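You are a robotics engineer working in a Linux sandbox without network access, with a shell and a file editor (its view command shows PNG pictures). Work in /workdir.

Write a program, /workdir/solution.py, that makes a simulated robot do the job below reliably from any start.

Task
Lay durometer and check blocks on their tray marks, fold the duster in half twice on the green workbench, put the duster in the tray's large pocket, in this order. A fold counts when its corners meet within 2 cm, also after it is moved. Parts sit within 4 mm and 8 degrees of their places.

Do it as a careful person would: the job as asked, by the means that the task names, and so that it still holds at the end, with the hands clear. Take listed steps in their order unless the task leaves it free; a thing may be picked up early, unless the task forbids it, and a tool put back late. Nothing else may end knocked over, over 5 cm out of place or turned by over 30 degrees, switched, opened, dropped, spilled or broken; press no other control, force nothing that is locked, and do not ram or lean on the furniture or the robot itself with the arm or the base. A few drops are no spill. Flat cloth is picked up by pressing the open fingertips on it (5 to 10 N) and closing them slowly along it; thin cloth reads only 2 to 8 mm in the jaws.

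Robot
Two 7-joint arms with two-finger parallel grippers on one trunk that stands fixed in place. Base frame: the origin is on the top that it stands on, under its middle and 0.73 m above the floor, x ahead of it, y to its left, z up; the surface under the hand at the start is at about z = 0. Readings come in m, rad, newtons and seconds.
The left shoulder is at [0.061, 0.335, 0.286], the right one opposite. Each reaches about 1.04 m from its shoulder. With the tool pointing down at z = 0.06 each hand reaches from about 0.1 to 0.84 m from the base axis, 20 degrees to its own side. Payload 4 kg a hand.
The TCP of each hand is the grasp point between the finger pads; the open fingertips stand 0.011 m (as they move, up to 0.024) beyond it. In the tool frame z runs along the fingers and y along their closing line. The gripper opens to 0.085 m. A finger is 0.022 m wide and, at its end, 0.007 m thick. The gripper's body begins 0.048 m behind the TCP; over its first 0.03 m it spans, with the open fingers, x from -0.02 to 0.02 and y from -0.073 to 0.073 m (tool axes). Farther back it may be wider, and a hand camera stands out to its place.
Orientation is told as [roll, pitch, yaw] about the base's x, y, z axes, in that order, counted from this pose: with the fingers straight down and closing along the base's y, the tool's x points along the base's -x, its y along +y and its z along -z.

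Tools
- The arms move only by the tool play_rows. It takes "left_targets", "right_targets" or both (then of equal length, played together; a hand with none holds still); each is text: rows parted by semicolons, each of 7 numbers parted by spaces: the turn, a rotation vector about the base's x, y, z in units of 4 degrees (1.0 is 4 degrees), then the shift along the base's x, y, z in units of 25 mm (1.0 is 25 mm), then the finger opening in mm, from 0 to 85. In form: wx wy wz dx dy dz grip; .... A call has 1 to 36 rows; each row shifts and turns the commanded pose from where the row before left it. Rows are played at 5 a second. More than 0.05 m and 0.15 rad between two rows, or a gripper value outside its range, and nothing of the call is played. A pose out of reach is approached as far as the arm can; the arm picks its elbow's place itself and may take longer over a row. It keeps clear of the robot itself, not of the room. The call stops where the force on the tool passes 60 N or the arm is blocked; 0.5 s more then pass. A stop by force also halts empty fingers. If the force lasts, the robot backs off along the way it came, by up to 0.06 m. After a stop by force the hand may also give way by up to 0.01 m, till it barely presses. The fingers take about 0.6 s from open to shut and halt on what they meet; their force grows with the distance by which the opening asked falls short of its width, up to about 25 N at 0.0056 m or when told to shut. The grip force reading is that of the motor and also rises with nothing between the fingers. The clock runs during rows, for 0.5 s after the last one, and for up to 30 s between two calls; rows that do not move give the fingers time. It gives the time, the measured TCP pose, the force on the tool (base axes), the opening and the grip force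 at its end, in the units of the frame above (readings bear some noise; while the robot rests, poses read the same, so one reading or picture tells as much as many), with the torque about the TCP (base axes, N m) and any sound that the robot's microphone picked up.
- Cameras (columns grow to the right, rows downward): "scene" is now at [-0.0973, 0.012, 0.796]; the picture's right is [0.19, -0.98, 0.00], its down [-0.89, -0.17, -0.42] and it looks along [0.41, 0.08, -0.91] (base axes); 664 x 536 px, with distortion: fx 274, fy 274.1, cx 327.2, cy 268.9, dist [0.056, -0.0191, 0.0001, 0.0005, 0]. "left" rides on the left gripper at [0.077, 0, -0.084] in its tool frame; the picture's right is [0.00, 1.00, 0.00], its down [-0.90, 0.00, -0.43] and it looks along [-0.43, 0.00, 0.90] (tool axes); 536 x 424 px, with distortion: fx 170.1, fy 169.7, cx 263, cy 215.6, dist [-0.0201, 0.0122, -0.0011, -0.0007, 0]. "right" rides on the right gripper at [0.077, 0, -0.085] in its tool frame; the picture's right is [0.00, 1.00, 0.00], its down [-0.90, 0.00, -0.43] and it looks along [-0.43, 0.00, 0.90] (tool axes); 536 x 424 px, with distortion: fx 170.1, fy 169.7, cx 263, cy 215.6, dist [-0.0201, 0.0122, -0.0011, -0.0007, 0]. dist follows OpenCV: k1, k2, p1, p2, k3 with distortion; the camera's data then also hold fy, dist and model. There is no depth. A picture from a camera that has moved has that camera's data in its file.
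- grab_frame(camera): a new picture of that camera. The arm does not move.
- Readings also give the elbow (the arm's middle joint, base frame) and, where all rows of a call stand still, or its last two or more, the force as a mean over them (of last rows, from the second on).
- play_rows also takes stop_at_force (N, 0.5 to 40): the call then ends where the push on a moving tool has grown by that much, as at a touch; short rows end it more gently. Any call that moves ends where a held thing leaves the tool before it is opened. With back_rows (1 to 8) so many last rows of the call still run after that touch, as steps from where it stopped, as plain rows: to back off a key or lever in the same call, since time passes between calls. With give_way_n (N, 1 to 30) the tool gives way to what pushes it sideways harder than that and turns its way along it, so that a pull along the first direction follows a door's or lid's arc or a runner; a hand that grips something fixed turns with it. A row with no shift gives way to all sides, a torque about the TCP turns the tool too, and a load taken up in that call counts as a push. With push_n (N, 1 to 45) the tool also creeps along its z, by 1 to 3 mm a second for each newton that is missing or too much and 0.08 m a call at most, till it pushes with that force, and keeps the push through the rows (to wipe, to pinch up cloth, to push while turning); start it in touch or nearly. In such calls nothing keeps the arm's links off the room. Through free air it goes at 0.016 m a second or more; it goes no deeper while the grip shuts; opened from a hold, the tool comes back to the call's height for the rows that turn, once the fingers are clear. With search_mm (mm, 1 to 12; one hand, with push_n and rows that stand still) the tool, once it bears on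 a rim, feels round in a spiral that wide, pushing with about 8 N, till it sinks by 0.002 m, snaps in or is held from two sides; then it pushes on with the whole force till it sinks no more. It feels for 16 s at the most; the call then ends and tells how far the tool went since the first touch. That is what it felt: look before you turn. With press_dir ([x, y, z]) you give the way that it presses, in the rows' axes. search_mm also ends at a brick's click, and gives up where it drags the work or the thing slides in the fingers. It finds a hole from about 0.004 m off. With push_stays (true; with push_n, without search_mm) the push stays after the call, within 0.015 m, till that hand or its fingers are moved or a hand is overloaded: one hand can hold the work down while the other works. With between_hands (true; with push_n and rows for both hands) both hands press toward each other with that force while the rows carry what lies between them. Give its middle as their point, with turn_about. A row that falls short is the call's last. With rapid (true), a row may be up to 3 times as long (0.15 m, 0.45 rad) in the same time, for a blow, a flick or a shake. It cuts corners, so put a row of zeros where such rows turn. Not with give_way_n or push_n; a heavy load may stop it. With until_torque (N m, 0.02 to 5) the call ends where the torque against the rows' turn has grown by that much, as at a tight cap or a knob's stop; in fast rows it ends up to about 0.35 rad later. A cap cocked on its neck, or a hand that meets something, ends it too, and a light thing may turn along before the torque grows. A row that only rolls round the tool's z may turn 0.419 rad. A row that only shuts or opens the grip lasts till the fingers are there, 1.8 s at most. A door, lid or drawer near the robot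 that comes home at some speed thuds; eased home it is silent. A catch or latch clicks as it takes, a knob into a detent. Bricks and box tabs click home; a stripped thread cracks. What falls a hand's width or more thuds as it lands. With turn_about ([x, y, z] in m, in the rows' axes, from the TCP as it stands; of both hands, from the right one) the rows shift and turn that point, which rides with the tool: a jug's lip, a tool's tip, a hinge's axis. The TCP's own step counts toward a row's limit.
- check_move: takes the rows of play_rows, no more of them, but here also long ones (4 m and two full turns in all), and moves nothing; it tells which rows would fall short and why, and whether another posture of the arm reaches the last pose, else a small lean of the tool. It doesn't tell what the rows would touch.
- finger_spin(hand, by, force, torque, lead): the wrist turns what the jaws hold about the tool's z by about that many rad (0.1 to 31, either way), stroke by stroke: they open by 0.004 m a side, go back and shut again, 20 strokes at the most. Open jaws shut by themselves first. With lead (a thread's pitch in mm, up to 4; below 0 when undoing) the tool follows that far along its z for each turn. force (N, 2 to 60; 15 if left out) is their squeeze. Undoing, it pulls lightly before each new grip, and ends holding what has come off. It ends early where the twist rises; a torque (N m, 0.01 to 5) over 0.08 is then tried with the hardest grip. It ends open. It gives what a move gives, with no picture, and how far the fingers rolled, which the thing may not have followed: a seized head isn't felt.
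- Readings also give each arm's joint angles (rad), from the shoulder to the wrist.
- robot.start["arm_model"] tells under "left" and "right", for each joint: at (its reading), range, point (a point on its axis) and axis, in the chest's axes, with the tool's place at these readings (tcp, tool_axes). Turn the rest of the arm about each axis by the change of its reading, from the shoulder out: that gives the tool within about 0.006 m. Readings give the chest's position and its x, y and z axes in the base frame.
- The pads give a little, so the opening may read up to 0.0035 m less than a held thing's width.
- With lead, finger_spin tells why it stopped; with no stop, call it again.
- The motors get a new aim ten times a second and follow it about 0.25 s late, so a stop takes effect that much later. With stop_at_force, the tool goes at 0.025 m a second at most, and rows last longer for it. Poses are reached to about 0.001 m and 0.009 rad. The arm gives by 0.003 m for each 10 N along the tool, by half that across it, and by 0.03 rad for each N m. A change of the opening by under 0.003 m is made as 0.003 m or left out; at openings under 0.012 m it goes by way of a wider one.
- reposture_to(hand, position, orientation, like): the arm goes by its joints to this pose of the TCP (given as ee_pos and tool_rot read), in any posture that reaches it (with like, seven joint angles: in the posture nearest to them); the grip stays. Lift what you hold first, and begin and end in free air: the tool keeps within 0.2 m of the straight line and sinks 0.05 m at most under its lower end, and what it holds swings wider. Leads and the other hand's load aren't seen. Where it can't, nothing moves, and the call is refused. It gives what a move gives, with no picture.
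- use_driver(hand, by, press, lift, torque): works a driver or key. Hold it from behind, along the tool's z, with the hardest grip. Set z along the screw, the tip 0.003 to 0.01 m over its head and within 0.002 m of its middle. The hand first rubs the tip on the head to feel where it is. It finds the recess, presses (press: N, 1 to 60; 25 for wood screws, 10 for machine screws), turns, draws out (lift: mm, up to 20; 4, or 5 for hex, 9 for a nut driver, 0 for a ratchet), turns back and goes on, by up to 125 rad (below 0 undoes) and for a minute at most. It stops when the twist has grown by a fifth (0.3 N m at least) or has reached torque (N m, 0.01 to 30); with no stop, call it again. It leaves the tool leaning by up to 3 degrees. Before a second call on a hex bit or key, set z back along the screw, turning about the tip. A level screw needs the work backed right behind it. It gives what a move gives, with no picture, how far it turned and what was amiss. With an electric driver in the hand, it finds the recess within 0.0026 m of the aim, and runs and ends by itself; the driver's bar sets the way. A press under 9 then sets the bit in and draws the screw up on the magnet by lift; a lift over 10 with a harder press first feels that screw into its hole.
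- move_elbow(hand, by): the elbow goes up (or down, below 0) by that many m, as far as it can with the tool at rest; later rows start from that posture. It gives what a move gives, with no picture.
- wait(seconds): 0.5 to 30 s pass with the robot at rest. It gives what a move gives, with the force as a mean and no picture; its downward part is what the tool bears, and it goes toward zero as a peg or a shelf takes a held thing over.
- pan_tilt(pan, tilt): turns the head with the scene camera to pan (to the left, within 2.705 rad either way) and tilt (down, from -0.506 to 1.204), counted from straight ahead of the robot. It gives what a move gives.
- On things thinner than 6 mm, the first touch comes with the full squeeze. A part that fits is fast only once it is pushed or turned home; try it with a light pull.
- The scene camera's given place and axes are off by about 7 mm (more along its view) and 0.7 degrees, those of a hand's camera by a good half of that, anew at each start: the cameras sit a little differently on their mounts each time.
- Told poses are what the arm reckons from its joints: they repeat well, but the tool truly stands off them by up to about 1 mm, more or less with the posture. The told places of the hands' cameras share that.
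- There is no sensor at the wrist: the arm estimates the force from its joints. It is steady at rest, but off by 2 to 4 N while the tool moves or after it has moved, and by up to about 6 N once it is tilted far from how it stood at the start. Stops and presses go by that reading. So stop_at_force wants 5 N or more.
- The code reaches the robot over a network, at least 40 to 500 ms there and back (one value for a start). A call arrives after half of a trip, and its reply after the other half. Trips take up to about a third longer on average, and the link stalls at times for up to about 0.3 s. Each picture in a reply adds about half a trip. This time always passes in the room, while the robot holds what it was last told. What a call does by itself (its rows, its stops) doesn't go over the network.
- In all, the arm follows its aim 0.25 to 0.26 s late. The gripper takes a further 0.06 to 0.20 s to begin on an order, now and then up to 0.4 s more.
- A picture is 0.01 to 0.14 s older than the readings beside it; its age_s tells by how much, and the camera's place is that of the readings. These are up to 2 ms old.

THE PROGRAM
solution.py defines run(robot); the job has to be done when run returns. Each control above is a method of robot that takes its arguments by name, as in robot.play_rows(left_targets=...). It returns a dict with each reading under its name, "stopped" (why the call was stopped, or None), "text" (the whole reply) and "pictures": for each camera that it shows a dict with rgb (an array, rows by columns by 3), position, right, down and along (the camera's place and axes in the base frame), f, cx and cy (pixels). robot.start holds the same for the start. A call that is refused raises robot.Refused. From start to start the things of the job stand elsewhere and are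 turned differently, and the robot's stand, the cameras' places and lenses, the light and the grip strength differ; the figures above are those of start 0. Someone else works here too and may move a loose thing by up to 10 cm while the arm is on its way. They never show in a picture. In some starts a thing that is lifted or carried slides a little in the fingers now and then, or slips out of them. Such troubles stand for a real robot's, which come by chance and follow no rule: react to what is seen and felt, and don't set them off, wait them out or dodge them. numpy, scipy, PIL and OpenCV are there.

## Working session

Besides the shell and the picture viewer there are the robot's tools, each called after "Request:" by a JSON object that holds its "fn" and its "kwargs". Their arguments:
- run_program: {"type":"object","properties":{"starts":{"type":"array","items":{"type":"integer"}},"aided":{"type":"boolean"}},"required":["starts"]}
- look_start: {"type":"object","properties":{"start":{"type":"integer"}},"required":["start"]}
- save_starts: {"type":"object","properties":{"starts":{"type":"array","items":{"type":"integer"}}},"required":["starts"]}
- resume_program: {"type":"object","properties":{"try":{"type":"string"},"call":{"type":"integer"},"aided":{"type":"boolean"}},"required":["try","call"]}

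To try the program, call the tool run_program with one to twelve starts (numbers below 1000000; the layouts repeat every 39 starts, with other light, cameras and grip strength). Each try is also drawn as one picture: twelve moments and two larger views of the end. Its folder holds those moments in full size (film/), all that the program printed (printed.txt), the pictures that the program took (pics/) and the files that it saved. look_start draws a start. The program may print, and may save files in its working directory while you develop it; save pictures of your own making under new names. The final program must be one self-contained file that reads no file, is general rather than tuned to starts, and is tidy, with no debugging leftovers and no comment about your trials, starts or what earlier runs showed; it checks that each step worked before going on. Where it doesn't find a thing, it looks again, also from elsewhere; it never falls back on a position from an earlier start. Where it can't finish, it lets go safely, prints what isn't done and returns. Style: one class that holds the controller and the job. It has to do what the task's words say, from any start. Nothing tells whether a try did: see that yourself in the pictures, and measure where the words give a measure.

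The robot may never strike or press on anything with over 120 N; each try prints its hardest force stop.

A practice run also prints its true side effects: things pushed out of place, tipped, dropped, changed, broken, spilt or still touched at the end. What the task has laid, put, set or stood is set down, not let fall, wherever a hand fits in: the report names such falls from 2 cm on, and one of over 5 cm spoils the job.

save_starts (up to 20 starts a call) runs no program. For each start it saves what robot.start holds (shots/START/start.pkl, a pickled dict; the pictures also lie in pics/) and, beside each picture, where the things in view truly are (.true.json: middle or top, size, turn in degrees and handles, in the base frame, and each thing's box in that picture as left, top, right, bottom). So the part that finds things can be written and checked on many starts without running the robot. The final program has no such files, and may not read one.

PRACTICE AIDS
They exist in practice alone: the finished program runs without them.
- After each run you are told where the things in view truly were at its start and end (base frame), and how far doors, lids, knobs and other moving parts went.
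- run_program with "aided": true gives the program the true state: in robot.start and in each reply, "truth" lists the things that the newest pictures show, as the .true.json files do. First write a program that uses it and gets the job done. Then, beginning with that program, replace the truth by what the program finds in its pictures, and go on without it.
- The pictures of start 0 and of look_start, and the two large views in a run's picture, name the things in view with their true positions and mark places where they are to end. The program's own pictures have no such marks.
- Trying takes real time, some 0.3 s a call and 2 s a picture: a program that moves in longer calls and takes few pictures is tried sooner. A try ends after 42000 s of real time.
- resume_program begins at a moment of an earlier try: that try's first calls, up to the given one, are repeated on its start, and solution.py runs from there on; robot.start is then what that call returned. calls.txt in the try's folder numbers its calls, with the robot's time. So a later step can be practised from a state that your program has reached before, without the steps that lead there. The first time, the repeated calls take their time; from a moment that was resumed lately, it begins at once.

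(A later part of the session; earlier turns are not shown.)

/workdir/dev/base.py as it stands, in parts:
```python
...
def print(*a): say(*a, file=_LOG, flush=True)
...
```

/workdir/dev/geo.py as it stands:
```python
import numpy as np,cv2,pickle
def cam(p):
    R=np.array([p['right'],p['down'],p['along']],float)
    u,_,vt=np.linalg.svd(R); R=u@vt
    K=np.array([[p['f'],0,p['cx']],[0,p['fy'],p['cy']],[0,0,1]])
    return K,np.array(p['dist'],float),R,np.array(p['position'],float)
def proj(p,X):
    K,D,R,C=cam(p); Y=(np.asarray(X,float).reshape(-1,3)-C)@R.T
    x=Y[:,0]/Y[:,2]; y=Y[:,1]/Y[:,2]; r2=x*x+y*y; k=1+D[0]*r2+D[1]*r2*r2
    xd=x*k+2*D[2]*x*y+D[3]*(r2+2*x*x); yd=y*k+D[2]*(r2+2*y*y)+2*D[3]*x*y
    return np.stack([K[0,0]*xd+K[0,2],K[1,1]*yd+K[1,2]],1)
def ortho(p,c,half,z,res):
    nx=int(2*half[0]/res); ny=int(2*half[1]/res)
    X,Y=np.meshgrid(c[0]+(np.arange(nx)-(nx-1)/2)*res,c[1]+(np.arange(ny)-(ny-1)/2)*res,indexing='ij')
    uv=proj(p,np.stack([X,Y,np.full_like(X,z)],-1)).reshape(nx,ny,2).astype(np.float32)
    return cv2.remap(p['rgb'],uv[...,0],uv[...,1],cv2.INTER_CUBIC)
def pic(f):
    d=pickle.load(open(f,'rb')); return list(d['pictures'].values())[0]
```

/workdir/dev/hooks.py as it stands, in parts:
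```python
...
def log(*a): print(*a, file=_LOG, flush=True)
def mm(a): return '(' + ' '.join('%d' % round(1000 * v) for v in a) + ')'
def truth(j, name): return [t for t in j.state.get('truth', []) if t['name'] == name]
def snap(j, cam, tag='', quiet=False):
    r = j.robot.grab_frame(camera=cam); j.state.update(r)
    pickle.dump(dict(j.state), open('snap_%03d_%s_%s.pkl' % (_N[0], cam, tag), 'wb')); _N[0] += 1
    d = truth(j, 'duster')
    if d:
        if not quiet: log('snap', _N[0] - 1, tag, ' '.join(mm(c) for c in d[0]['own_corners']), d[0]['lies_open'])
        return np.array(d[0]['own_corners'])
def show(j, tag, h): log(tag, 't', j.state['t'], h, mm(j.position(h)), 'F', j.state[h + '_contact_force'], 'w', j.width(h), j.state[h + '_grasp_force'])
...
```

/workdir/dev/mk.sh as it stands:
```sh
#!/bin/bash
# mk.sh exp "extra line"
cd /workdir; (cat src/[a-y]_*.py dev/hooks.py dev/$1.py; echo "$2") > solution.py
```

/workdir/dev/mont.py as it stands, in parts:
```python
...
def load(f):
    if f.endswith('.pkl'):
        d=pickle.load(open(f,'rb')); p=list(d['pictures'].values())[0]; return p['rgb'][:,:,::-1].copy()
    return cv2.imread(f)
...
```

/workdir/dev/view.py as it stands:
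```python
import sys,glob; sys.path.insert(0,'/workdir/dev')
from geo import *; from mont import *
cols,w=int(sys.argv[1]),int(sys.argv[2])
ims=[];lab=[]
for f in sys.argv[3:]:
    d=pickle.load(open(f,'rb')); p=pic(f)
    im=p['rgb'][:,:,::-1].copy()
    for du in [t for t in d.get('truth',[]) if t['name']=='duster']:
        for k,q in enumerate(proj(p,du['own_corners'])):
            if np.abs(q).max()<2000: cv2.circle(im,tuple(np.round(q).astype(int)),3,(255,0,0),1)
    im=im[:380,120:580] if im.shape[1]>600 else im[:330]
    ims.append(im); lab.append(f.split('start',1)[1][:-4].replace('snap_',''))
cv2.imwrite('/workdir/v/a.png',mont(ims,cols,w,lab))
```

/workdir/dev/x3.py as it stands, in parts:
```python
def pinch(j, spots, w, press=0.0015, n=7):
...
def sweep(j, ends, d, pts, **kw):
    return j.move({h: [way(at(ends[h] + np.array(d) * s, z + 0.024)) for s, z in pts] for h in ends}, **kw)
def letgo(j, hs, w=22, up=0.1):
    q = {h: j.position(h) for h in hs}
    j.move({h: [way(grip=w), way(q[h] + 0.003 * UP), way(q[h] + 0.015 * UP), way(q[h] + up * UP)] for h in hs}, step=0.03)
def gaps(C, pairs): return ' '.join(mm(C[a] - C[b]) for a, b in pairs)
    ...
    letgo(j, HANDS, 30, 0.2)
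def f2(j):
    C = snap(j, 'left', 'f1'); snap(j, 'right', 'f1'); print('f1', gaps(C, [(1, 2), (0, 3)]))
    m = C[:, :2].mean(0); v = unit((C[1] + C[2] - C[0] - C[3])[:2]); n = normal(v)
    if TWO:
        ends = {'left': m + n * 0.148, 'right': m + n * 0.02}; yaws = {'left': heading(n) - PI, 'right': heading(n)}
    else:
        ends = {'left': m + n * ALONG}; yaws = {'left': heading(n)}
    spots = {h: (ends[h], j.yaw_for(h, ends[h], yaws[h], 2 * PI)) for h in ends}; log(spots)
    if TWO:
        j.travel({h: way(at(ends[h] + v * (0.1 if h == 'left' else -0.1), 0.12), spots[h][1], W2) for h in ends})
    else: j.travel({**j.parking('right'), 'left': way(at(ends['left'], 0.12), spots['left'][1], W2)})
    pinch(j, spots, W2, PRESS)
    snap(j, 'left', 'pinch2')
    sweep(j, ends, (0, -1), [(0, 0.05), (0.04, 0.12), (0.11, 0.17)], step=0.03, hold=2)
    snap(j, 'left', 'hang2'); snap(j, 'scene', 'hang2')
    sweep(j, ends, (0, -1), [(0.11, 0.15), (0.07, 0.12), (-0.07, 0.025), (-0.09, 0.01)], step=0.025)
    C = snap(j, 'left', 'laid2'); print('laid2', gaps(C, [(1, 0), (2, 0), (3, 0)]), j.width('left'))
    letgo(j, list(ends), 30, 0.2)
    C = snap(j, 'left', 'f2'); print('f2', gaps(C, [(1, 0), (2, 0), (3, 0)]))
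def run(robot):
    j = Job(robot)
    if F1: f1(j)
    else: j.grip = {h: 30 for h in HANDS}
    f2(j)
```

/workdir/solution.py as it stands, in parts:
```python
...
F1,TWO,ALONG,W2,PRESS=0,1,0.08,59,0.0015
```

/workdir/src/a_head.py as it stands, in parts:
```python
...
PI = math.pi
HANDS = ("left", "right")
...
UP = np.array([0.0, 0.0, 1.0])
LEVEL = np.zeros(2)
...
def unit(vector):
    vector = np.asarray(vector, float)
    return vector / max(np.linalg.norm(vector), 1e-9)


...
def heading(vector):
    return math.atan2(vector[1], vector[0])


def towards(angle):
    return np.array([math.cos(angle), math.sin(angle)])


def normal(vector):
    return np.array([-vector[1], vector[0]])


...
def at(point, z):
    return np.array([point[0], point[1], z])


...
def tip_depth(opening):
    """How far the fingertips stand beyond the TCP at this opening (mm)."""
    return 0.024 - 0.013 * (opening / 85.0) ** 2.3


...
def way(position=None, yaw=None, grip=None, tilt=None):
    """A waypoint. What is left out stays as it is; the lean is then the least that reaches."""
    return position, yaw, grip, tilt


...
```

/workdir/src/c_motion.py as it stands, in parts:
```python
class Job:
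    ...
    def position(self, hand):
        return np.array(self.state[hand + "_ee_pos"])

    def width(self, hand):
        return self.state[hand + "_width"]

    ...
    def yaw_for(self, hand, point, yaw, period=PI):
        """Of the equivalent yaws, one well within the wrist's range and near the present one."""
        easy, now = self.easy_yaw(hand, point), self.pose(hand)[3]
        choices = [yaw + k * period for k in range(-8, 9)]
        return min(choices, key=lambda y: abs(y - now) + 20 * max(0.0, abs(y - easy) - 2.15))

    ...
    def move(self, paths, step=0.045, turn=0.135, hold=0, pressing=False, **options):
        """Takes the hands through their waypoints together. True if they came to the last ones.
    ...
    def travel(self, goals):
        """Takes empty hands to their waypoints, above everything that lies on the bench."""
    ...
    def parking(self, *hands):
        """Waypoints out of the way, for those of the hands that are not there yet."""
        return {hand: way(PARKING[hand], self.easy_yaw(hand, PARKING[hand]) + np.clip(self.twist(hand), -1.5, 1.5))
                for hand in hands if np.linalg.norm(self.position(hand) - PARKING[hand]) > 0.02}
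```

```bash
cd /workdir; cat runs/028_start1/log.txt | cut -c1-260; python3 dev/view.py 3 440 runs/028_start1/snap_00[2-9]*.pkl
```

```text
snap 0 f1 (465 -171 1) (467 146 1) (459 159 5) (459 -171 1) 0.49
snap 1 f1 (465 -171 1) (467 146 1) (459 159 5) (459 -171 1) 0.49
{'left': (array([ 0.31450071, -0.00879251]), -0.0030911802623374562), 'right': (array([ 0.4425001 , -0.00918818]), 3.1385014733274557)}
down dz 1.9 t 73.6 left (314 -10 20) F [-4.9, -1.0, 7.4] w 0.0595 1.2
down dz 2.3 t 73.6 right (443 -8 21) F [0.5, 0.7, 4.9] w 0.0595 0.6
shut t 78.0 left (315 -10 26) F [-3.5, 0.7, 2.8] w 0.0025 29.7
shut t 78.0 right (443 -9 26) F [0.6, -0.3, -0.2] w 0.0043 3.3
snap 2 pinch2 (469 -155 1) (473 139 1) (453 140 4) (448 -155 1) 0.45
snap 3 hang2 (463 -130 22) (461 -130 21) (452 -117 16) (434 -122 14) 0.07
snap 4 hang2 (464 -131 22) (461 -132 21) (452 -122 17) (434 -128 14) 0.07
snap 5 laid2 (467 -66 1) (452 -48 6) (445 -69 1) (438 -70 1) 0.25
snap 6 f2 (467 -65 1) (452 -47 5) (445 -69 1) (438 -70 1) 0.27
```

View /workdir/v/a.png

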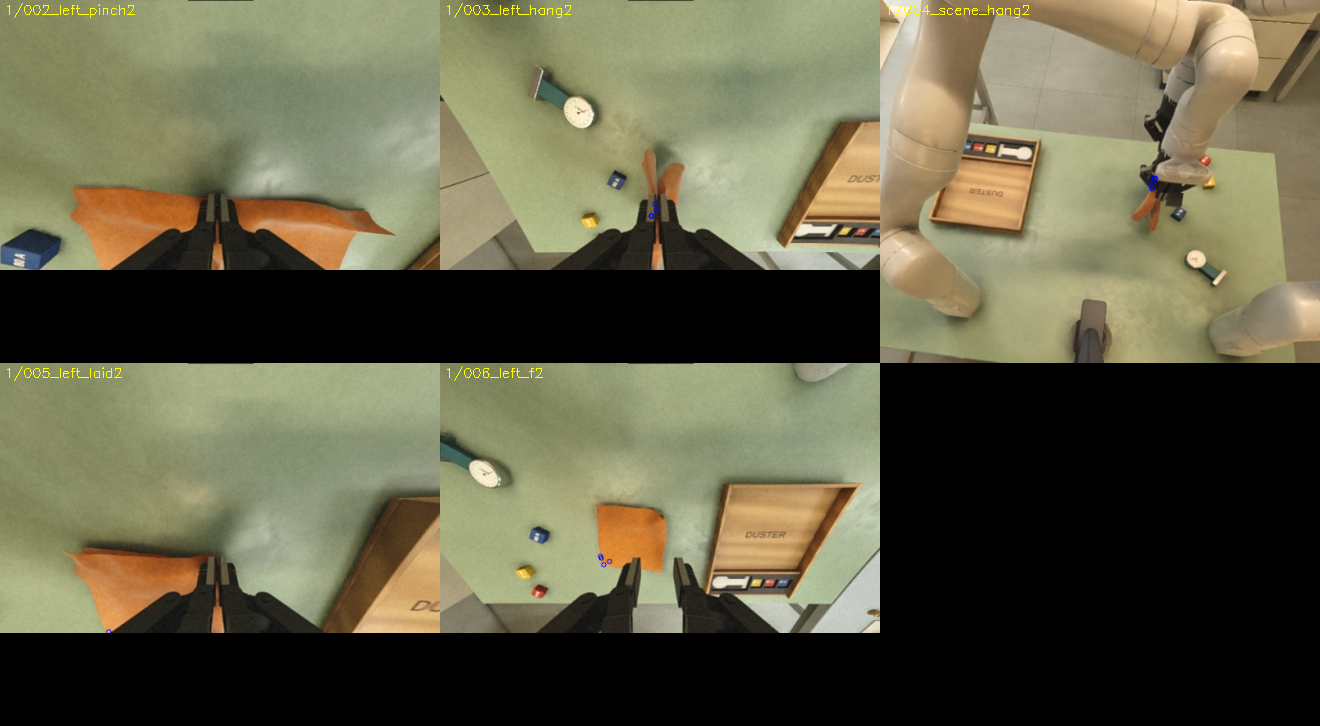

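```bash
cd /workdir && python3 - <<'E'
s=open('dev/x3.py').read()
a=s.index('def f2(j):'); b=s.index('def run(robot):')
s=s[:a]+'''def f2(j):
    C = snap(j, 'left', 'f1')
    m = C[:, :2].mean(0); v = unit((C[1] + C[2] - C[0] - C[3])[:2]); n = normal(v)
    ends = {'left': m + n * NEAR, 'right': m + n * FAR}; yaws = {'left': heading(n) - PI, 'right': heading(n)}
    spots = {h: (ends[h], j.yaw_for(h, ends[h], yaws[h], 2 * PI)) for h in ends}
    j.travel({h: way(at(ends[h] + v * (0.1 if h == 'left' else -0.1), 0.12), spots[h][1], W2[h == 'right']) for h in ends})
    if SEQ:
        for h in SEQ:
            pinch(j, {h: spots[h]}, W2[h == 'right'], PRESS); C = snap(j, h, 'pinch2'); print('pinch', h, gaps(C, [(1, 2), (0, 3)]))
    else:
        pinch(j, spots, W2[0], PRESS); C = snap(j, 'left', 'pinch2'); print('pinch', gaps(C, [(1, 2), (0, 3)]))
    ends['left'] = ends['left'] + n * STRETCH
    sweep(j, ends, (0, -1), [(0, 0.05), (0.04, 0.12), (0.11, 0.17)], step=0.03, hold=2)
    C = snap(j, 'left', 'hang2'); print('hang', gaps(C, [(1, 0), (2, 0), (3, 0)]), j.width('left'), j.width('right'))
    sweep(j, ends, (0, -1), [(0.11, 0.15), (0.07, 0.12), (-0.07, 0.025), (-0.09, 0.01)], step=0.025)
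    letgo(j, list(ends), 30, 0.1)
    C = snap(j, 'left', 'f2'); print('f2', gaps(C, [(1, 0), (2, 0), (3, 0)]))
'''+s[b:]
open('dev/x3.py','w').write(s)
E
dev/mk.sh x3 "F1,NEAR,FAR,W2,PRESS,SEQ,STRETCH=0,0.148,0.02,(59,59),0.0015,('right','left'),0.004"
```

```text
(no output)
```

Request:
{"fn": "resume_program", "kwargs": {"try": "027_start1", "call": 30, "aided": true}}

```text
start 1: the program ran to its end; ended at 91 s after 13 calls; force stops 0; side effects: none; picture: runs/029_start1/film.png
truly, at the start (base frame, m): dial durometer middle [0.224, -0.268, 0.012], turned -125.0 degrees; check block middle [0.483, -0.281, 0.01], turned 13.0 degrees; check block middle [0.556, -0.268, 0.01], turned -35.0 degrees; check block middle [0.372, -0.202, 0.01], turned 148.0 degrees; duster middle [0.405, -0.043, 0.018], its own corners [[0.502, -0.046, 0.021], [0.406, 0.041, 0.001], [0.3, 0.073, 0.001], [0.411, -0.181, 0.001]], 36% lying open; green workbench top [0.27, 0.083, 0.0], turned 90.0 degrees; tray's large pocket top [0.367, 0.345, 0.008], turned 90.0 degrees; wooden kit tray middle [0.41, 0.345, 0.015], turned 90.0 degrees
truly, at the end (base frame, m): dial durometer middle [0.224, -0.268, 0.012], turned -125.0 degrees; check block middle [0.483, -0.281, 0.01], turned 13.0 degrees; check block middle [0.556, -0.268, 0.01], turned -35.0 degrees; check block middle [0.372, -0.202, 0.01], turned 148.0 degrees; duster middle [0.389, 0.021, 0.003], its own corners [[0.47, -0.067, 0.001], [0.462, -0.037, 0.004], [0.444, -0.065, 0.001], [0.442, -0.07, 0.001]], 27% lying open; green workbench top [0.27, 0.083, 0.0], turned 90.0 degrees; tray's large pocket top [0.367, 0.345, 0.008], turned 90.0 degrees; wooden kit tray middle [0.41, 0.345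, 0.015], turned 90.0 degrees
pinch right (18 -9 -5) (22 9 0)
pinch left (24 -3 -3) (29 9 0)
hang (-2 12 3) (-24 6 -2) (-27 -4 -7) 0.0019 0.004
f2 (-8 30 3) (-26 2 0) (-28 -3 0)
```

```bash
cd /workdir && dev/mk.sh x3 "F1,NEAR,FAR,W2,PRESS,SEQ,STRETCH=0,0.128,0.016,(59,59),0.0015,None,0.004"
```

```text
(no output)
```

Request:
{"fn": "resume_program", "kwargs": {"try": "027_start1", "call": 30, "aided": true}}

```text
start 1: the program ran to its end; ended at 91 s after 10 calls; force stops 0; side effects: none; picture: runs/030_start1/film.png
truly, at the start (base frame, m): dial durometer middle [0.224, -0.268, 0.012], turned -125.0 degrees; check block middle [0.483, -0.281, 0.01], turned 13.0 degrees; check block middle [0.556, -0.268, 0.01], turned -35.0 degrees; check block middle [0.372, -0.202, 0.01], turned 148.0 degrees; duster middle [0.405, -0.043, 0.018], its own corners [[0.502, -0.046, 0.021], [0.406, 0.041, 0.001], [0.3, 0.073, 0.001], [0.411, -0.181, 0.001]], 36% lying open; green workbench top [0.27, 0.083, 0.0], turned 90.0 degrees; tray's large pocket top [0.367, 0.345, 0.008], turned 90.0 degrees; wooden kit tray middle [0.41, 0.345, 0.015], turned 90.0 degrees
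truly, at the end (base frame, m): dial durometer middle [0.224, -0.268, 0.012], turned -125.0 degrees; check block middle [0.483, -0.281, 0.01], turned 13.0 degrees; check block middle [0.556, -0.268, 0.01], turned -35.0 degrees; check block middle [0.372, -0.202, 0.01], turned 148.0 degrees; duster middle [0.39, 0.025, 0.007], its own corners [[0.472, -0.049, 0.001], [0.457, -0.037, 0.001], [0.455, -0.033, 0.001], [0.433, -0.046, 0.001]], 26% lying open; green workbench top [0.27, 0.083, 0.0], turned 90.0 degrees; tray's large pocket top [0.367, 0.345, 0.008], turned 90.0 degrees; wooden kit tray middle [0.41, 0.345, 0.015], turned 90.0 degrees
pinch (19 -5 -3) (29 13 0)
hang (4 -6 -2) (-4 7 -6) (-28 2 -9) 0.0025 0.0047
f2 (-15 12 0) (-17 16 0) (-39 3 0)
```

```bash
cd /workdir && dev/mk.sh x3 "F1,NEAR,FAR,W2,PRESS,SEQ,STRETCH=0,0.158,0.016,(59,59),0.0025,None,0.004"
```

```text
(no output)
```

Request:
{"fn": "resume_program", "kwargs": {"try": "027_start1", "call": 30, "aided": true}}

```text
start 1: the program ran to its end; ended at 86 s after 10 calls; force stops 0; side effects: none; picture: runs/031_start1/film.png
truly, at the start (base frame, m): dial durometer middle [0.224, -0.268, 0.012], turned -125.0 degrees; check block middle [0.483, -0.281, 0.01], turned 13.0 degrees; check block middle [0.556, -0.268, 0.01], turned -35.0 degrees; check block middle [0.372, -0.202, 0.01], turned 148.0 degrees; duster middle [0.405, -0.043, 0.018], its own corners [[0.502, -0.046, 0.021], [0.406, 0.041, 0.001], [0.3, 0.073, 0.001], [0.411, -0.181, 0.001]], 36% lying open; green workbench top [0.27, 0.083, 0.0], turned 90.0 degrees; tray's large pocket top [0.367, 0.345, 0.008], turned 90.0 degrees; wooden kit tray middle [0.41, 0.345, 0.015], turned 90.0 degrees
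truly, at the end (base frame, m): dial durometer middle [0.224, -0.268, 0.012], turned -125.0 degrees; check block middle [0.483, -0.281, 0.01], turned 13.0 degrees; check block middle [0.556, -0.268, 0.01], turned -35.0 degrees; check block middle [0.372, -0.202, 0.01], turned 148.0 degrees; duster middle [0.4, 0.008, 0.01], its own corners [[0.479, -0.071, 0.001], [0.424, -0.002, 0.001], [0.466, -0.07, 0.001], [0.465, -0.059, 0.007]], 25% lying open; green workbench top [0.27, 0.083, 0.0], turned 90.0 degrees; tray's large pocket top [0.367, 0.345, 0.008], turned 90.0 degrees; wooden kit tray middle [0.41, 0.345, 0.015], turned 90.0 degrees
pinch (23 -7 -4) (22 1 0)
hang (-20 61 -14) (7 36 -24) (-22 -2 8) 0.0 0.0025
f2 (-55 69 0) (-13 1 0) (-14 12 6)
```

```bash
cd /workdir; for r in 029 030 031; do grep -v "^down\|f1" runs/${r}_start1/log.txt | cut -c1-200; done; python3 dev/view.py 5 310 runs/029_start1/snap_00[1-9]*.pkl runs/03[01]_start1/snap_00[1-9]*.pkl
```

```text
shut t 77.0 right (442 -9 26) F [2.1, 0.1, -1.1] w 0.0043 3.6
snap 1 pinch2 (495 -143 1) (496 123 1) (478 132 6) (473 -152 1) 0.46
shut t 82.8 left (315 -9 26) F [-2.0, -3.4, 0.6] w 0.0019 29.7
snap 2 pinch2 (483 -143 1) (473 132 1) (449 135 4) (454 -152 1) 0.43
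snap 3 hang2 (464 -126 23) (462 -114 26) (440 -120 21) (437 -130 16) 0.07
snap 4 f2 (470 -67 1) (462 -37 4) (444 -65 1) (442 -70 1) 0.27
shut t 81.5 left (336 -10 26) F [-2.4, -2.3, 2.3] w 0.0043 5.7
shut t 81.5 right (446 -10 26) F [2.0, 0.5, -1.9] w 0.0047 5.8
snap 1 pinch2 (485 -136 1) (484 131 1) (465 136 4) (456 -149 1) 0.44
snap 2 hang2 (461 -116 25) (465 -122 23) (457 -109 19) (433 -114 16) 0.07
snap 3 f2 (472 -49 1) (457 -37 1) (455 -33 1) (433 -46 1) 0.26
shut t 77.6 left (305 -9 26) F [-3.2, -1.2, 2.6] w 0.0 24.6
shut t 77.6 right (447 -9 26) F [0.7, 0.6, 1.6] w 0.0031 3.6
snap 1 pinch2 (477 -149 1) (473 140 1) (450 147 5) (455 -150 1) 0.46
snap 2 hang2 (477 -167 35) (457 -106 21) (484 -131 11) (455 -169 43) 0.11
snap 3 f2 (479 -71 1) (424 -2 1) (466 -70 1) (465 -59 7) 0.25
```

View /workdir/v/a.png

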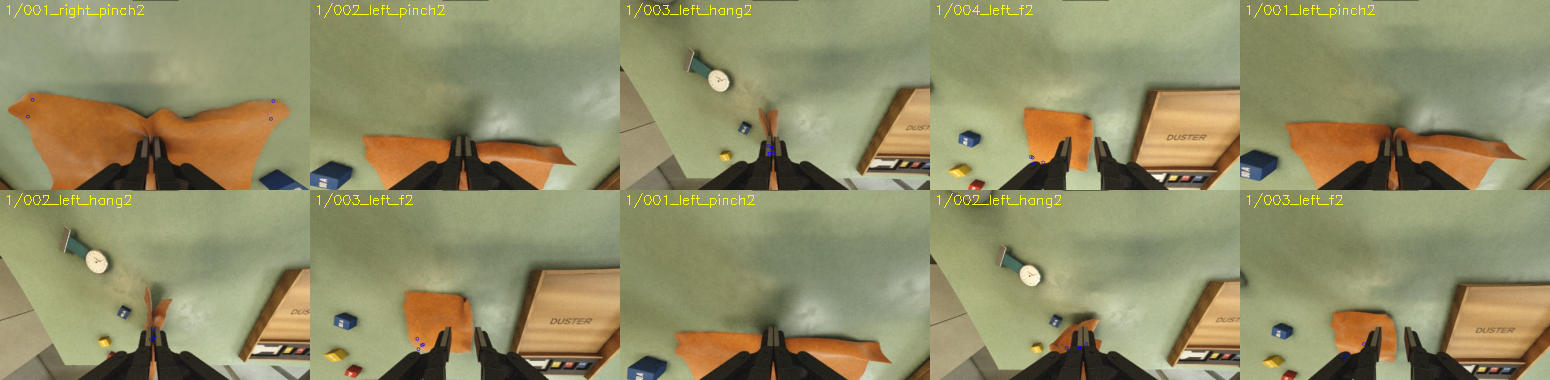

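```bash
cd /workdir
for r in 017 018 019 020 021 022; do grep -h "gap before\|^{" runs/${r}_start1/printed.txt | cut -c1-200; done; for r in 009 010 012 013 014 015 016; do echo $r; cat runs/${r}_start1/printed.txt | cut -c1-130 | grep -v "^ \|^$" | head -14; done
```

```text
(40, 0.004, 4, 10, 0.002) left w 0.0015 held (2 -2 2) (35 -1 -39) gap before (-3 -7 1) after (-6 4 0) bottom at (17 5 1)
(40, 0.004, 4, 10, 0.002) right w 0.0028 held (-9 -9 1) (12 11 -6) gap before (-23 5 2) after (-11 -11 6) bottom at (17 6 1)
(55, -0.007, 0, 0, 0.0025) left w 0.0025 held (5 -4 1) (49 25 -40) gap before (-3 -7 1) after (1 -14 2) bottom at (26 32 1)
(55, -0.007, 0, 0, 0.0025) right w 0.0019 held (-2 -2 3) (42 3 -40) gap before (-23 5 2) after (-9 -15 1) bottom at (26 1 1)
(42, 0.004, 0, 0, 0.004) left w 0.0019 held (4 -3 2) (40 13 -40) gap before (-3 -7 1) after (-9 -3 1) bottom at (25 14 1)
(42, 0.004, 0, 0, 0.004) right w 0.0019 held (-2 -2 -1) (44 -4 -40) gap before (-23 5 2) after (-9 -15 7) bottom at (20 4 1)
{'left': ['(3 -3 2)', '(38 13 -38)'], 'right': ['(-8 -9 1)', '(36 3 -37)']}
(65, 0.004, 1.5, 5, 0.0025) left w 0.0031 held (5 -4 7) (1 -1 6) gap before (-3 -7 1) after (3 -11 0) bottom at (35 29 1)
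(65, 0.004, 1.5, 5, 0.0025) right w 0.0019 held (-1 -2 1) (50 11 -40) gap before (-23 5 2) after (-14 -14 1) bottom at (26 8 1)
(80, 0.004, 1.2, 4, 0.0025) left w 0.0028 held (3 -3 5) (-3 3 0) gap before (-3 -7 1) after (-5 -9 14) bottom at (38 21 1)
(80, 0.004, 1.2, 4, 0.0025) right w 0.004 held (-7 -9 22) (13 16 -6) gap before (-23 5 2) after (-16 -14 3) bottom at (38 -12 1)
009
010
012
013
014
(3, 0.002, 0.5, 40, 0.004) left gap [  4. -15.  14.] w 0.0015 held [[-10.0, -9.0, 20.0], [-3.0, -2.0, 1.0]]
(3, 0.002, 0.5, 40, 0.004) right gap [10.  4.  9.] w 0.0028 held [[4.0, -4.0, 24.0], [-1.0, 1.0, 1.0]]
(0, 0.002, 0.5, 40, 0.004) left gap [-4. -6.  8.] w 0.0025 held [[-5.0, -6.0, 30.0], [1.0, 2.0, 17.0]]
(0, 0.002, 0.5, 40, 0.004) right gap [ 7.  0. 24.] w 0.0028 held [[11.0, -9.0, 33.0], [-2.0, 1.0, 2.0]]
(3, 0.002, 0.5, 55, 0.004) left gap [-8. -8.  5.] w 0.0 held [[-30.0, 21.0, -21.0], [-23.0, 29.0, -25.0]]
(3, 0.002, 0.5, 55, 0.004) right gap [-1. -4. 29.] w 0.0015 held [[-2.0, 2.0, 7.0], [-24.0, -22.0, -38.0]]
(0, 0.002, 0.5, 60, 0.025) left gap [-8. -8.  6.] w 0.0 held [[-18.0, 10.0, -21.0], [-12.0, 18.0, -27.0]]
(0, 0.002, 0.5, 60, 0.025) right gap [ 1.  5. 12.] w 0.0 held [[-13.0, -7.0, -39.0], [-14.0, -12.0, -51.0]]
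015
over (269 -148 4) (270 148 5) (259 162 1) (244 -164 1)
open (300 -143 10) (264 150 14) (262 164 1) (244 -163 1)
swept (256 -184 2) (249 145 12) (257 153 1) (226 -181 1)
up (233 -181 17) (250 145 13) (257 153 1) (227 -180 1)
pat (230 -181 12) (248 146 11) (256 152 1) (227 -180 1)
016
flat (571 -161 1) (592 157 1) (268 164 1) (261 -165 1)
pinch (551 -154 0) (581 143 1) (289 167 1) (272 -161 1)
hang (629 -132 326) (630 176 331) (593 172 36) (593 -156 48)
half (338 -133 91) (339 173 99) (544 174 7) (522 -152 1)
over (504 -141 3) (529 159 10) (541 171 7) (538 -153 1)
fold (515 -148 3) (538 165 2) (541 172 1) (538 -153 1)
pinch2 (520 -133 2) (530 159 2) (547 177 1) (558 -144 1)
hang (525 213 51) (538 236 346) (407 265 269) (484 208 19)
half (514 143 8) (536 142 302) (433 212 227) (477 192 1)
over (524 138 23) (483 152 13) (434 91 2) (472 200 5)
fold (524 138 23) (487 157 2) (434 91 2) (472 201 4)
before (524 138 23) (487 157 2) (434 91 2) (472 201 4)
carry (519 122 22) (479 138 2) (430 69 2) (463 181 4)
end (519 122 22) (479 138 2) (430 69 2) (463 181 4)
```

```bash
cd /workdir && cat > dev/x4.py <<'E'
def pinch(j, spots, w, press=0.0015, n=7, drift=None):
    """spots: hand -> (middle, yaw); drift: hand -> vector that the middle moves while closing"""
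    def P(h, ww, dz):
        p, y = spots[h]; d = (drift or {}).get(h, 0) * (1 - ww / w)
        return way(at(p + d, tip_depth(ww) + dz), y, ww, LEVEL)
    j.move({h: [P(h, w, 0.05), P(h, w, 0.008), P(h, w, -0.001)] for h in spots}, step=[0.045, 0.03, 0.005], hold=1)
    dz = {h: j.position(h)[2] - tip_depth(1000 * j.width(h)) for h in spots}
    j.move({h: [P(h, ww, dz[h] - 0.001 - press) for ww in np.linspace(w, 14, n + 1)] + [P(h, 0, dz[h] - 0.001)] for h in spots}, pressing=True, hold=1)
    for h in spots: show(j, 'shut dz %.1f' % (dz[h] * 1000), h)
def sweep(j, ends, d, pts, **kw):
    return j.move({h: [way(at(ends[h] + np.array(d) * s, z + 0.024)) for s, z in pts] for h in ends}, **kw)
def letgo(j, hs, w=22, up=0.1):
    q = {h: j.position(h) for h in hs}
    j.move({h: [way(grip=w), way(q[h] + 0.003 * UP), way(q[h] + 0.015 * UP), way(q[h] + up * UP)] for h in hs}, step=0.03)
def gaps(C, pairs=((1, 0), (2, 0), (3, 0))): return ' '.join(mm(C[a] - C[b]) for a, b in pairs)
def worst(C): return 'max %d' % (1000 * max(np.linalg.norm(a - b) for a in C for b in C))
F1P = [(1, 2), (0, 3)]
def strip(j):
    C = snap(j, 'left', 'f1'); log(truth(j, 'duster')[0]['top_z'])
    m = C[:, :2].mean(0); v = unit((C[1] + C[2] - C[0] - C[3])[:2]); return C, m, v, normal(v)
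def e1(j):
    C, m, v, n = strip(j); m = (C[2, :2] + C[3, :2]) / 2
    o = m + n * 0.170; yl = j.yaw_for('left', o, heading(n) + PI / 2); N = m + n * 0.014; yr = j.yaw_for('right', N, heading(n), 2 * PI)
    j.travel({'left': way(at(o - n * 0.02, 0.1), yl, 40), 'right': way(at(N - n * 0.06 - v * 0.05, 0.12), yr, 59)})
    pinch(j, {'left': (o - n * 0.02, yl)}, 40, drift={'left': -n * 0.016}, n=4)
    C = snap(j, 'left', 'O'); print('O', gaps(C, F1P), j.width('left'))
    pinch(j, {'right': (N, yr)}, 59)
    C = snap(j, 'right', 'N'); print('N', gaps(C, F1P), j.width('right'))
    ends = {h: j.position(h)[:2] for h in HANDS}; ends['left'] += n * 0.008
    sweep(j, ends, (0, -1), [(0, 0.05), (0.04, 0.12), (0.11, 0.18)], step=0.03, hold=2)
    C = snap(j, 'left', 'hang2'); print('hang', gaps(C), j.width('left'), j.width('right'))
    sweep(j, ends, (0, -1), [(0.11, 0.15), (0.07, 0.12), (-0.07, 0.025), (-0.09, 0.012)], step=0.025)
    letgo(j, list(ends), 30, 0.1)
    C = snap(j, 'left', 'f2'); print('f2', gaps(C), worst(C))
def e3(j, near, back):
    C, m, v, n = strip(j); c = C[2, :2] - v * back
    ends = {'left': c + n * near, 'right': c + n * 0.016}; yaws = {'left': heading(n) - PI, 'right': heading(n)}
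    spots = {h: (ends[h], j.yaw_for(h, ends[h], yaws[h], 2 * PI)) for h in ends}
    j.travel({h: way(at(ends[h] + v * (0.05 if h == 'left' else -0.1), 0.12), spots[h][1], 59) for h in ends})
    pinch(j, spots, 59)
    C = snap(j, 'right', 'pinch'); print('pinch', gaps(C, F1P), j.width('left'), j.width('right'))
    half = (near - 0.016) / 2 + 0.001; mid = (ends['left'] + ends['right']) / 2
    def both(mid, a, z): return {h: way(at(mid + s * half * towards(a), z), spots[h][1] + a, None, LEVEL) for h, s in (('left', -1), ('right', 1))}
    st = [both(mid - v * 0.02, 0, 0.08), both(mid - v * 0.1, 0, 0.25), both(mid - v * 0.12, 0, 0.33)] + [both(np.array([0.42 + 0.025 * k, 0.0]), -PI / 8 * k, 0.36) for k in range(1, 5)]
    j.move({h: [s[h] for s in st] for h in HANDS}, step=0.035, hold=3)
    C = snap(j, 'scene', 'hang'); print('hang', gaps(C, F1P), j.width('left'), j.width('right'))
    ends = {h: j.position(h)[:2] - [0.08, 0] for h in HANDS}; L = 0.28
    sweep(j, ends, (-1, 0), [(-0.05, L + 0.012), (0.01, L - 0.01), (0.19, L - 0.18)], step=0.035)
    C = snap(j, 'right', 'half'); snap(j, 'left', 'half'); print('half', gaps(C, F1P))
    goal = C[[0, 3], :2].mean(0) + [-0.034, 0.016]
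    ends = {'right': goal, 'left': goal + [0, 2 * half]}
    sweep(j, ends, (-1, 0), [(0.15, 0.12), (0.11, 0.115), (0.02, 0.028), (0, 0.016)], step=0.03)
    C = snap(j, 'right', 'over'); print('over', gaps(C))
    letgo(j, list(ends), 40, 0.1)
    C = snap(j, 'right', 'f2'); print('f2', gaps(C), worst(C))
def e5(j, w=40):
    C = snap(j, 'left', 'f2'); print('f2', gaps(C), worst(C)); log(truth(j, 'duster'))
    p = np.array(SPINE); v = np.array([0, -1.0]); y = j.yaw_for('left', p, PI, 2 * PI)
    j.travel({**j.parking('right'), 'left': way(at(p + v * w / 2000, 0.1), y, w)}); snap(j, 'left', 'before')
    pinch(j, {'left': (p + v * w / 2000, y)}, w, drift={'left': v * 0.4 * w / 1000}, n=4)
    C = snap(j, 'left', 'pinch'); print('pinch', gaps(C), j.width('left'))
    q = j.position('left'); T = np.array([0.367, 0.345 + 0.05])
    j.move({'left': [way(q + [0, 0.03, 0.04]), way(at(T + [0, -0.17], 0.095)), way(at(T + [0, -0.05], 0.08)), way(at(T, 0.042))]}, step=0.025)
    C = snap(j, 'left', 'in'); print('in', gaps(C), j.width('left'))
    letgo(j, ['left'], 30, 0.12)
    C = snap(j, 'left', 'end'); print('end', gaps(C), worst(C))
def run(robot):
    j = Job(robot); j.grip = {h: 30 for h in HANDS}
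    EXP(j)
E
dev/mk.sh x4 "EXP=e1"; tail -4 runs/028_start1/calls.txt; python3 - <<'E'
import pickle
for f in ['027_start1/snap_005_left_f1.pkl','028_start1/snap_006_left_f2.pkl']:
    print([t for t in pickle.load(open('/workdir/runs/'+f,'rb'))['truth'] if t['name']=='duster'])
E
```

```text
40 83.7 s play_rows
41 83.8 s grab_frame
42 86.8 s play_rows
43 86.9 s grab_frame
[{'name': 'duster', 'centre': [0.395, -0.007, 0.003], 'corners': [[0.313, -0.167, 0.001], [0.462, -0.174, 0.015], [0.468, 0.16, 0.008], [0.33, 0.16, 0.001]], 'top_z': 0.028, 'own_corners': [[0.465, -0.171, 0.001], [0.467, 0.146, 0.001], [0.459, 0.159, 0.005], [0.459, -0.171, 0.001]], 'lies_open': 0.49}]
[{'name': 'duster', 'centre': [0.387, 0.019, 0.005], 'corners': [[0.295, -0.05, 0.016], [0.467, -0.065, 0.001], [0.485, 0.097, 0.01], [0.324, 0.097, 0.028]], 'top_z': 0.03, 'own_corners': [[0.467, -0.065, 0.001], [0.452, -0.047, 0.005], [0.445, -0.069, 0.001], [0.438, -0.07, 0.001]], 'lies_open': 0.27}]
```

Request:
{"fn": "resume_program", "kwargs": {"try": "027_start1", "call": 30, "aided": true}}

```text
start 1: the program ran to its end; ended at 88 s after 13 calls; force stops 0; side effects: none; picture: runs/032_start1/film.png
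truly, at the start (base frame, m): dial durometer middle [0.224, -0.268, 0.012], turned -125.0 degrees; check block middle [0.483, -0.281, 0.01], turned 13.0 degrees; check block middle [0.556, -0.268, 0.01], turned -35.0 degrees; check block middle [0.372, -0.202, 0.01], turned 148.0 degrees; duster middle [0.405, -0.043, 0.018], its own corners [[0.502, -0.046, 0.021], [0.406, 0.041, 0.001], [0.3, 0.073, 0.001], [0.411, -0.181, 0.001]], 36% lying open; green workbench top [0.27, 0.083, 0.0], turned 90.0 degrees; tray's large pocket top [0.367, 0.345, 0.008], turned 90.0 degrees; wooden kit tray middle [0.41, 0.345, 0.015], turned 90.0 degrees
truly, at the end (base frame, m): dial durometer middle [0.224, -0.268, 0.012], turned -125.0 degrees; check block middle [0.483, -0.281, 0.01], turned 13.0 degrees; check block middle [0.556, -0.268, 0.01], turned -35.0 degrees; check block middle [0.372, -0.202, 0.01], turned 148.0 degrees; duster middle [0.428, -0.002, 0.012], its own corners [[0.526, -0.042, 0.001], [0.46, -0.049, 0.007], [0.53, 0.101, 0.01], [0.468, -0.132, 0.001]], 30% lying open; green workbench top [0.27, 0.083, 0.0], turned 90.0 degrees; tray's large pocket top [0.367, 0.345, 0.008], turned 90.0 degrees; wooden kit tray middle [0.41, 0.345, 0.015], turned 90.0 degrees
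O (9 -12 -4) (8 0 1) 0.0
N (10 -13 -7) (7 5 0) 0.0115
hang (-29 -28 -3) (16 166 -39) (-11 -68 -43) 0.0 0.0112
f2 (-66 -7 6) (4 143 9) (-58 -90 0) max 241
```

```bash
cd /workdir && dev/mk.sh x4 "EXP=lambda j: e3(j,0.142,0.035)"
```

```text
(no output)
```

Request:
{"fn": "resume_program", "kwargs": {"try": "027_start1", "call": 30, "aided": true}}

```text
start 1: the program ran to its end; ended at 92 s after 14 calls; force stops 0; side effects: none; picture: runs/033_start1/film.png
truly, at the start (base frame, m): dial durometer middle [0.224, -0.268, 0.012], turned -125.0 degrees; check block middle [0.483, -0.281, 0.01], turned 13.0 degrees; check block middle [0.556, -0.268, 0.01], turned -35.0 degrees; check block middle [0.372, -0.202, 0.01], turned 148.0 degrees; duster middle [0.405, -0.043, 0.018], its own corners [[0.502, -0.046, 0.021], [0.406, 0.041, 0.001], [0.3, 0.073, 0.001], [0.411, -0.181, 0.001]], 36% lying open; green workbench top [0.27, 0.083, 0.0], turned 90.0 degrees; tray's large pocket top [0.367, 0.345, 0.008], turned 90.0 degrees; wooden kit tray middle [0.41, 0.345, 0.015], turned 90.0 degrees
truly, at the end (base frame, m): dial durometer middle [0.224, -0.268, 0.012], turned -125.0 degrees; check block middle [0.483, -0.281, 0.01], turned 13.0 degrees; check block middle [0.556, -0.268, 0.01], turned -35.0 degrees; check block middle [0.372, -0.202, 0.01], turned 148.0 degrees; duster middle [0.362, 0.054, 0.012], its own corners [[0.405, -0.027, 0.001], [0.41, -0.008, 0.003], [0.403, -0.005, 0.003], [0.426, -0.024, 0.001]], 22% lying open; green workbench top [0.27, 0.083, 0.0], turned 90.0 degrees; tray's large pocket top [0.367, 0.345, 0.008], turned 90.0 degrees; wooden kit tray middle [0.41, 0.345, 0.015], turned 90.0 degrees
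pinch (-2 -15 1) (22 3 0) 0.0015 0.0043
hang (-11 -5 5) (-1 6 14) 0.0015 0.0043
half (-13 -5 4) (-15 -8 0)
over (5 18 2) (-1 21 2) (21 3 0)
f2 (5 19 2) (-2 22 2) (21 3 0) max 29
```

```bash
cd /workdir; for r in 032 033; do grep -v "^down\|f1" runs/${r}_start1/log.txt | cut -c1-200; done; python3 dev/view.py 5 310 runs/03[23]_start1/snap_00[1-9]*.pkl
```

```text
0.028
shut dz 2.0 t 74.7 left (325 -6 26) F [-3.3, -1.7, -1.5] w 0.0 22.0
snap 1 O (466 -170 2) (465 145 1) (456 157 5) (458 -170 1) 0.5
shut dz 2.3 t 80.2 right (445 -6 26) F [2.3, 0.3, -1.6] w 0.0115 29.5
snap 2 N (484 -143 1) (484 122 1) (474 135 8) (477 -148 1) 0.46
snap 3 hang2 (496 -85 44) (467 -113 41) (512 81 5) (485 -153 1) 0.21
snap 4 f2 (526 -42 1) (460 -49 7) (530 101 10) (468 -132 1) 0.3
0.028
shut dz 1.3 t 77.8 left (317 124 25) F [-2.7, -0.1, 3.8] w 0.0015 30.2
shut dz 2.3 t 77.8 right (443 124 26) F [0.3, 0.4, -0.8] w 0.0043 4.0
snap 1 pinch (469 -145 1) (458 125 1) (460 140 0) (447 -148 1) 0.47
  SHORT t 83.1 None ['left hand out of reach, approached as far as the arm can: row 21 (row 21: joint 6, 7 at its end (1 is at the shoulder); short by 0.01 m and 0.07 rad)']
    left miss [-0.043 -0.004 -0.002  0.33   0.001 -0.002] aim [ 0.52   0.064  0.36  -1.574  0.     0.   ] [0.042, 1.004, -1.861, 1.089, 1.148, 2.053, 3.065]
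    right miss [0.    0.003 0.    0.258 0.004 0.003] aim [ 0.52  -0.064  0.36   1.568  0.     0.   ] [0.452, 0.557, -0.155, 0.937, 0.077, 1.653, -1.892]
snap 2 hang (516 -32 61) (523 -80 324) (534 -75 319) (517 -38 47) 0.09
snap 3 half (435 -10 1) (251 -81 88) (264 -76 84) (450 -2 1) 0.26
snap 4 half (435 -10 1) (252 -81 88) (264 -76 84) (450 -2 1) 0.26
snap 5 over (405 -27 1) (410 -9 3) (404 -6 3) (426 -24 1) 0.21
snap 6 f2 (405 -27 1) (410 -8 3) (403 -5 3) (426 -24 1) 0.22
```

View /workdir/v/a.png

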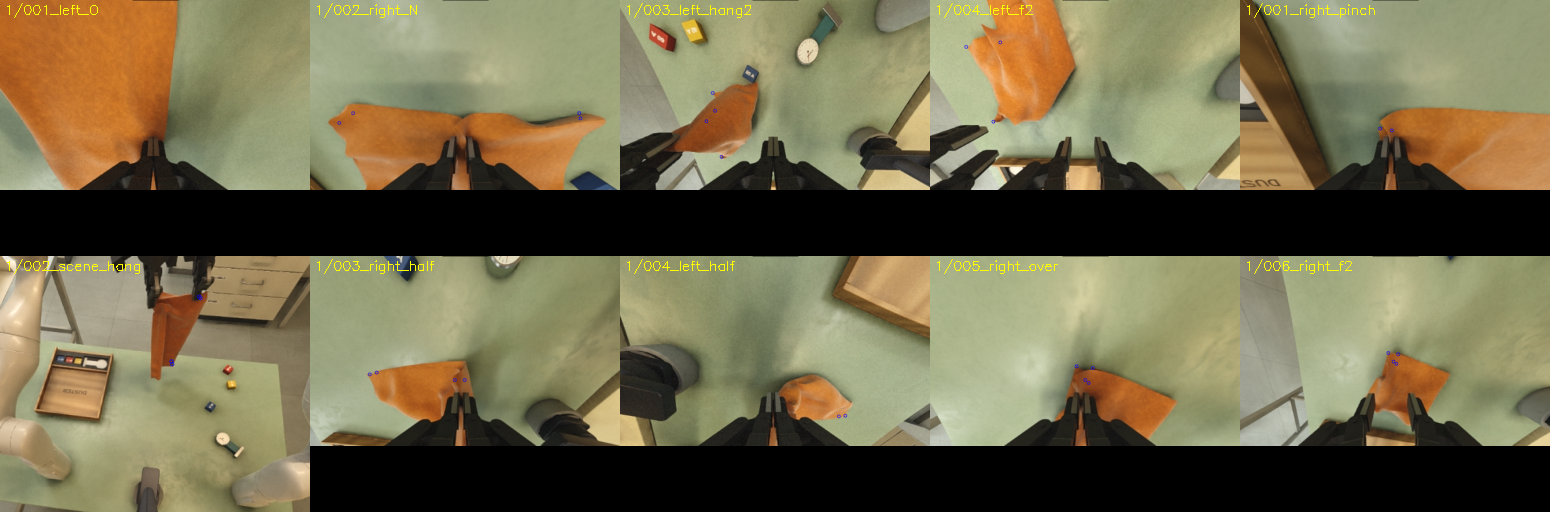

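```bash
cd /workdir && python3 - <<'E'
s=open('dev/x4.py').read()
b=s.index('def run(robot):')
s=s[:b]+'''def iron(j):
    C, m, v, n = strip(j); m = (C[2, :2] + C[3, :2]) / 2 + n * 0.150; y = j.yaw_for('left', m, heading(-n), 2 * PI); yr = j.yaw_for('right', m, heading(-n), 2 * PI)
    def P(a, z): return {'left': way(at(m + v * a, tip_depth(66) + z), y, 66, LEVEL), 'right': way(at(m + v * (a - 0.175), tip_depth(66) + z), yr, 66, LEVEL)}
    j.travel(P(0.115, 0.06))
    st = [P(a, z) for a in (0.115, 0.088, 0.06) for z in (0.035, 0.01, -0.001, -0.001, 0.035)]
    j.move({h: [s[h] for s in st] for h in HANDS}, step=0.02)
    j.move({h: way(j.position(h) + 0.08 * UP) for h in HANDS})
    C = snap(j, 'left', 'iron'); t = truth(j, 'duster')[0]; print('iron', gaps(C, F1P), t['top_z'], [mm(c) for c in t['corners']])
def e2(j, near, far, order):
    C, m, v, n = strip(j); m = (C[2, :2] + C[3, :2]) / 2
    ends = {'left': m + n * near, 'right': m + n * far}; yaws = {'left': heading(n) - PI, 'right': heading(n)}
    spots = {h: (ends[h], j.yaw_for(h, ends[h], yaws[h], 2 * PI)) for h in ends}
    j.travel({h: way(at(ends[h] + v * (0.1 if h == 'left' else -0.1), 0.12), spots[h][1], 59) for h in ends})
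    for hs in order:
        pinch(j, {h: spots[h] for h in hs}, 59); C = snap(j, hs[0], 'pinch2'); print('pinch', gaps(C, F1P))
    ends['left'] = ends['left'] + n * 0.002
    sweep(j, ends, (0, -1), [(0, 0.05), (0.04, 0.12), (0.11, 0.17)], step=0.03, hold=2)
    C = snap(j, 'left', 'hang2'); print('hang', gaps(C), j.width('left'), j.width('right'))
    sweep(j, ends, (0, -1), [(0.11, 0.15), (0.07, 0.12), (-0.07, 0.025), (-0.09, 0.01)], step=0.025)
    letgo(j, list(ends), 30, 0.1)
    C = snap(j, 'left', 'f2'); print('f2', gaps(C), worst(C))
'''+s[b:]
open('dev/x4.py','w').write(s)
E
dev/mk.sh x4 "EXP=lambda j: (iron(j), e2(j,0.142,0.016,[HANDS]))"
```

```text
(no output)
```

Request:
{"fn": "resume_program", "kwargs": {"try": "027_start1", "call": 30, "aided": true}}

```text
start 1: the program ran to its end; ended at 97 s after 15 calls; force stops 0; side effects: none; picture: runs/034_start1/film.png
truly, at the start (base frame, m): dial durometer middle [0.224, -0.268, 0.012], turned -125.0 degrees; check block middle [0.483, -0.281, 0.01], turned 13.0 degrees; check block middle [0.556, -0.268, 0.01], turned -35.0 degrees; check block middle [0.372, -0.202, 0.01], turned 148.0 degrees; duster middle [0.405, -0.043, 0.018], its own corners [[0.502, -0.046, 0.021], [0.406, 0.041, 0.001], [0.3, 0.073, 0.001], [0.411, -0.181, 0.001]], 36% lying open; green workbench top [0.27, 0.083, 0.0], turned 90.0 degrees; tray's large pocket top [0.367, 0.345, 0.008], turned 90.0 degrees; wooden kit tray middle [0.41, 0.345, 0.015], turned 90.0 degrees
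truly, at the end (base frame, m): dial durometer middle [0.224, -0.268, 0.012], turned -125.0 degrees; check block middle [0.483, -0.281, 0.01], turned 13.0 degrees; check block middle [0.556, -0.268, 0.01], turned -35.0 degrees; check block middle [0.372, -0.202, 0.01], turned 148.0 degrees; duster middle [0.38, 0.014, 0.007], its own corners [[0.48, -0.061, 0.001], [0.452, -0.029, 0.003], [0.401, -0.038, 0.005], [0.392, -0.099, 0.002]], 31% lying open; green workbench top [0.27, 0.083, 0.0], turned 90.0 degrees; tray's large pocket top [0.367, 0.345, 0.008], turned 90.0 degrees; wooden kit tray middle [0.41, 0.345, 0.015], turned 90.0 degrees
iron (8 -13 -4) (6 1 1) 0.016 ['(312 -168 1)', '(461 -174 15)', '(469 160 8)', '(317 157 5)']
pinch (22 -5 -4) (22 4 0)
hang (-15 -10 9) (-79 23 -23) (-76 -31 -23) 0.004 0.0112
f2 (-28 32 2) (-79 23 4) (-88 -38 1) max 95
```

```bash
cd /workdir; for r in 034; do grep -v "^down\|f1" runs/${r}_start1/log.txt | cut -c1-200; done; python3 dev/view.py 3 500 runs/034_start1/snap_00[01345]*.pkl; tail -16 runs/034_start1/calls.txt | tr '\n' ';'
```

```text
0.028
snap 1 iron (465 -170 2) (467 146 1) (459 159 5) (459 -171 1) 0.5
0.016
shut dz 2.1 t 88.4 left (317 -6 26) F [-3.4, -1.3, 0.2] w 0.004 4.5
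shut dz 2.2 t 88.4 right (444 -6 26) F [0.0, 0.0, 2.3] w 0.0115 29.3
snap 3 pinch2 (484 -147 1) (480 132 1) (458 137 5) (462 -151 1) 0.46
snap 4 hang2 (474 -117 24) (459 -127 33) (395 -94 1) (398 -148 1) 0.09
snap 5 f2 (480 -61 1) (452 -29 3) (401 -38 5) (392 -99 2) 0.31
30 67.2 s play_rows;31 67.3 s grab_frame;32 70.5 s play_rows;33 75.9 s play_rows;34 76.8 s play_rows;35 76.9 s grab_frame;36 77.0 s grab_frame;37 82.6 s play_rows;38 84.8 s play_rows;39 88.4 s play_rows;40 88.5 s grab_frame;41 91.1 s play_rows;42 91.2 s grab_frame;43 94.2 s play_rows;44 96.5 s play_rows;45 96.5 s grab_frame;
```

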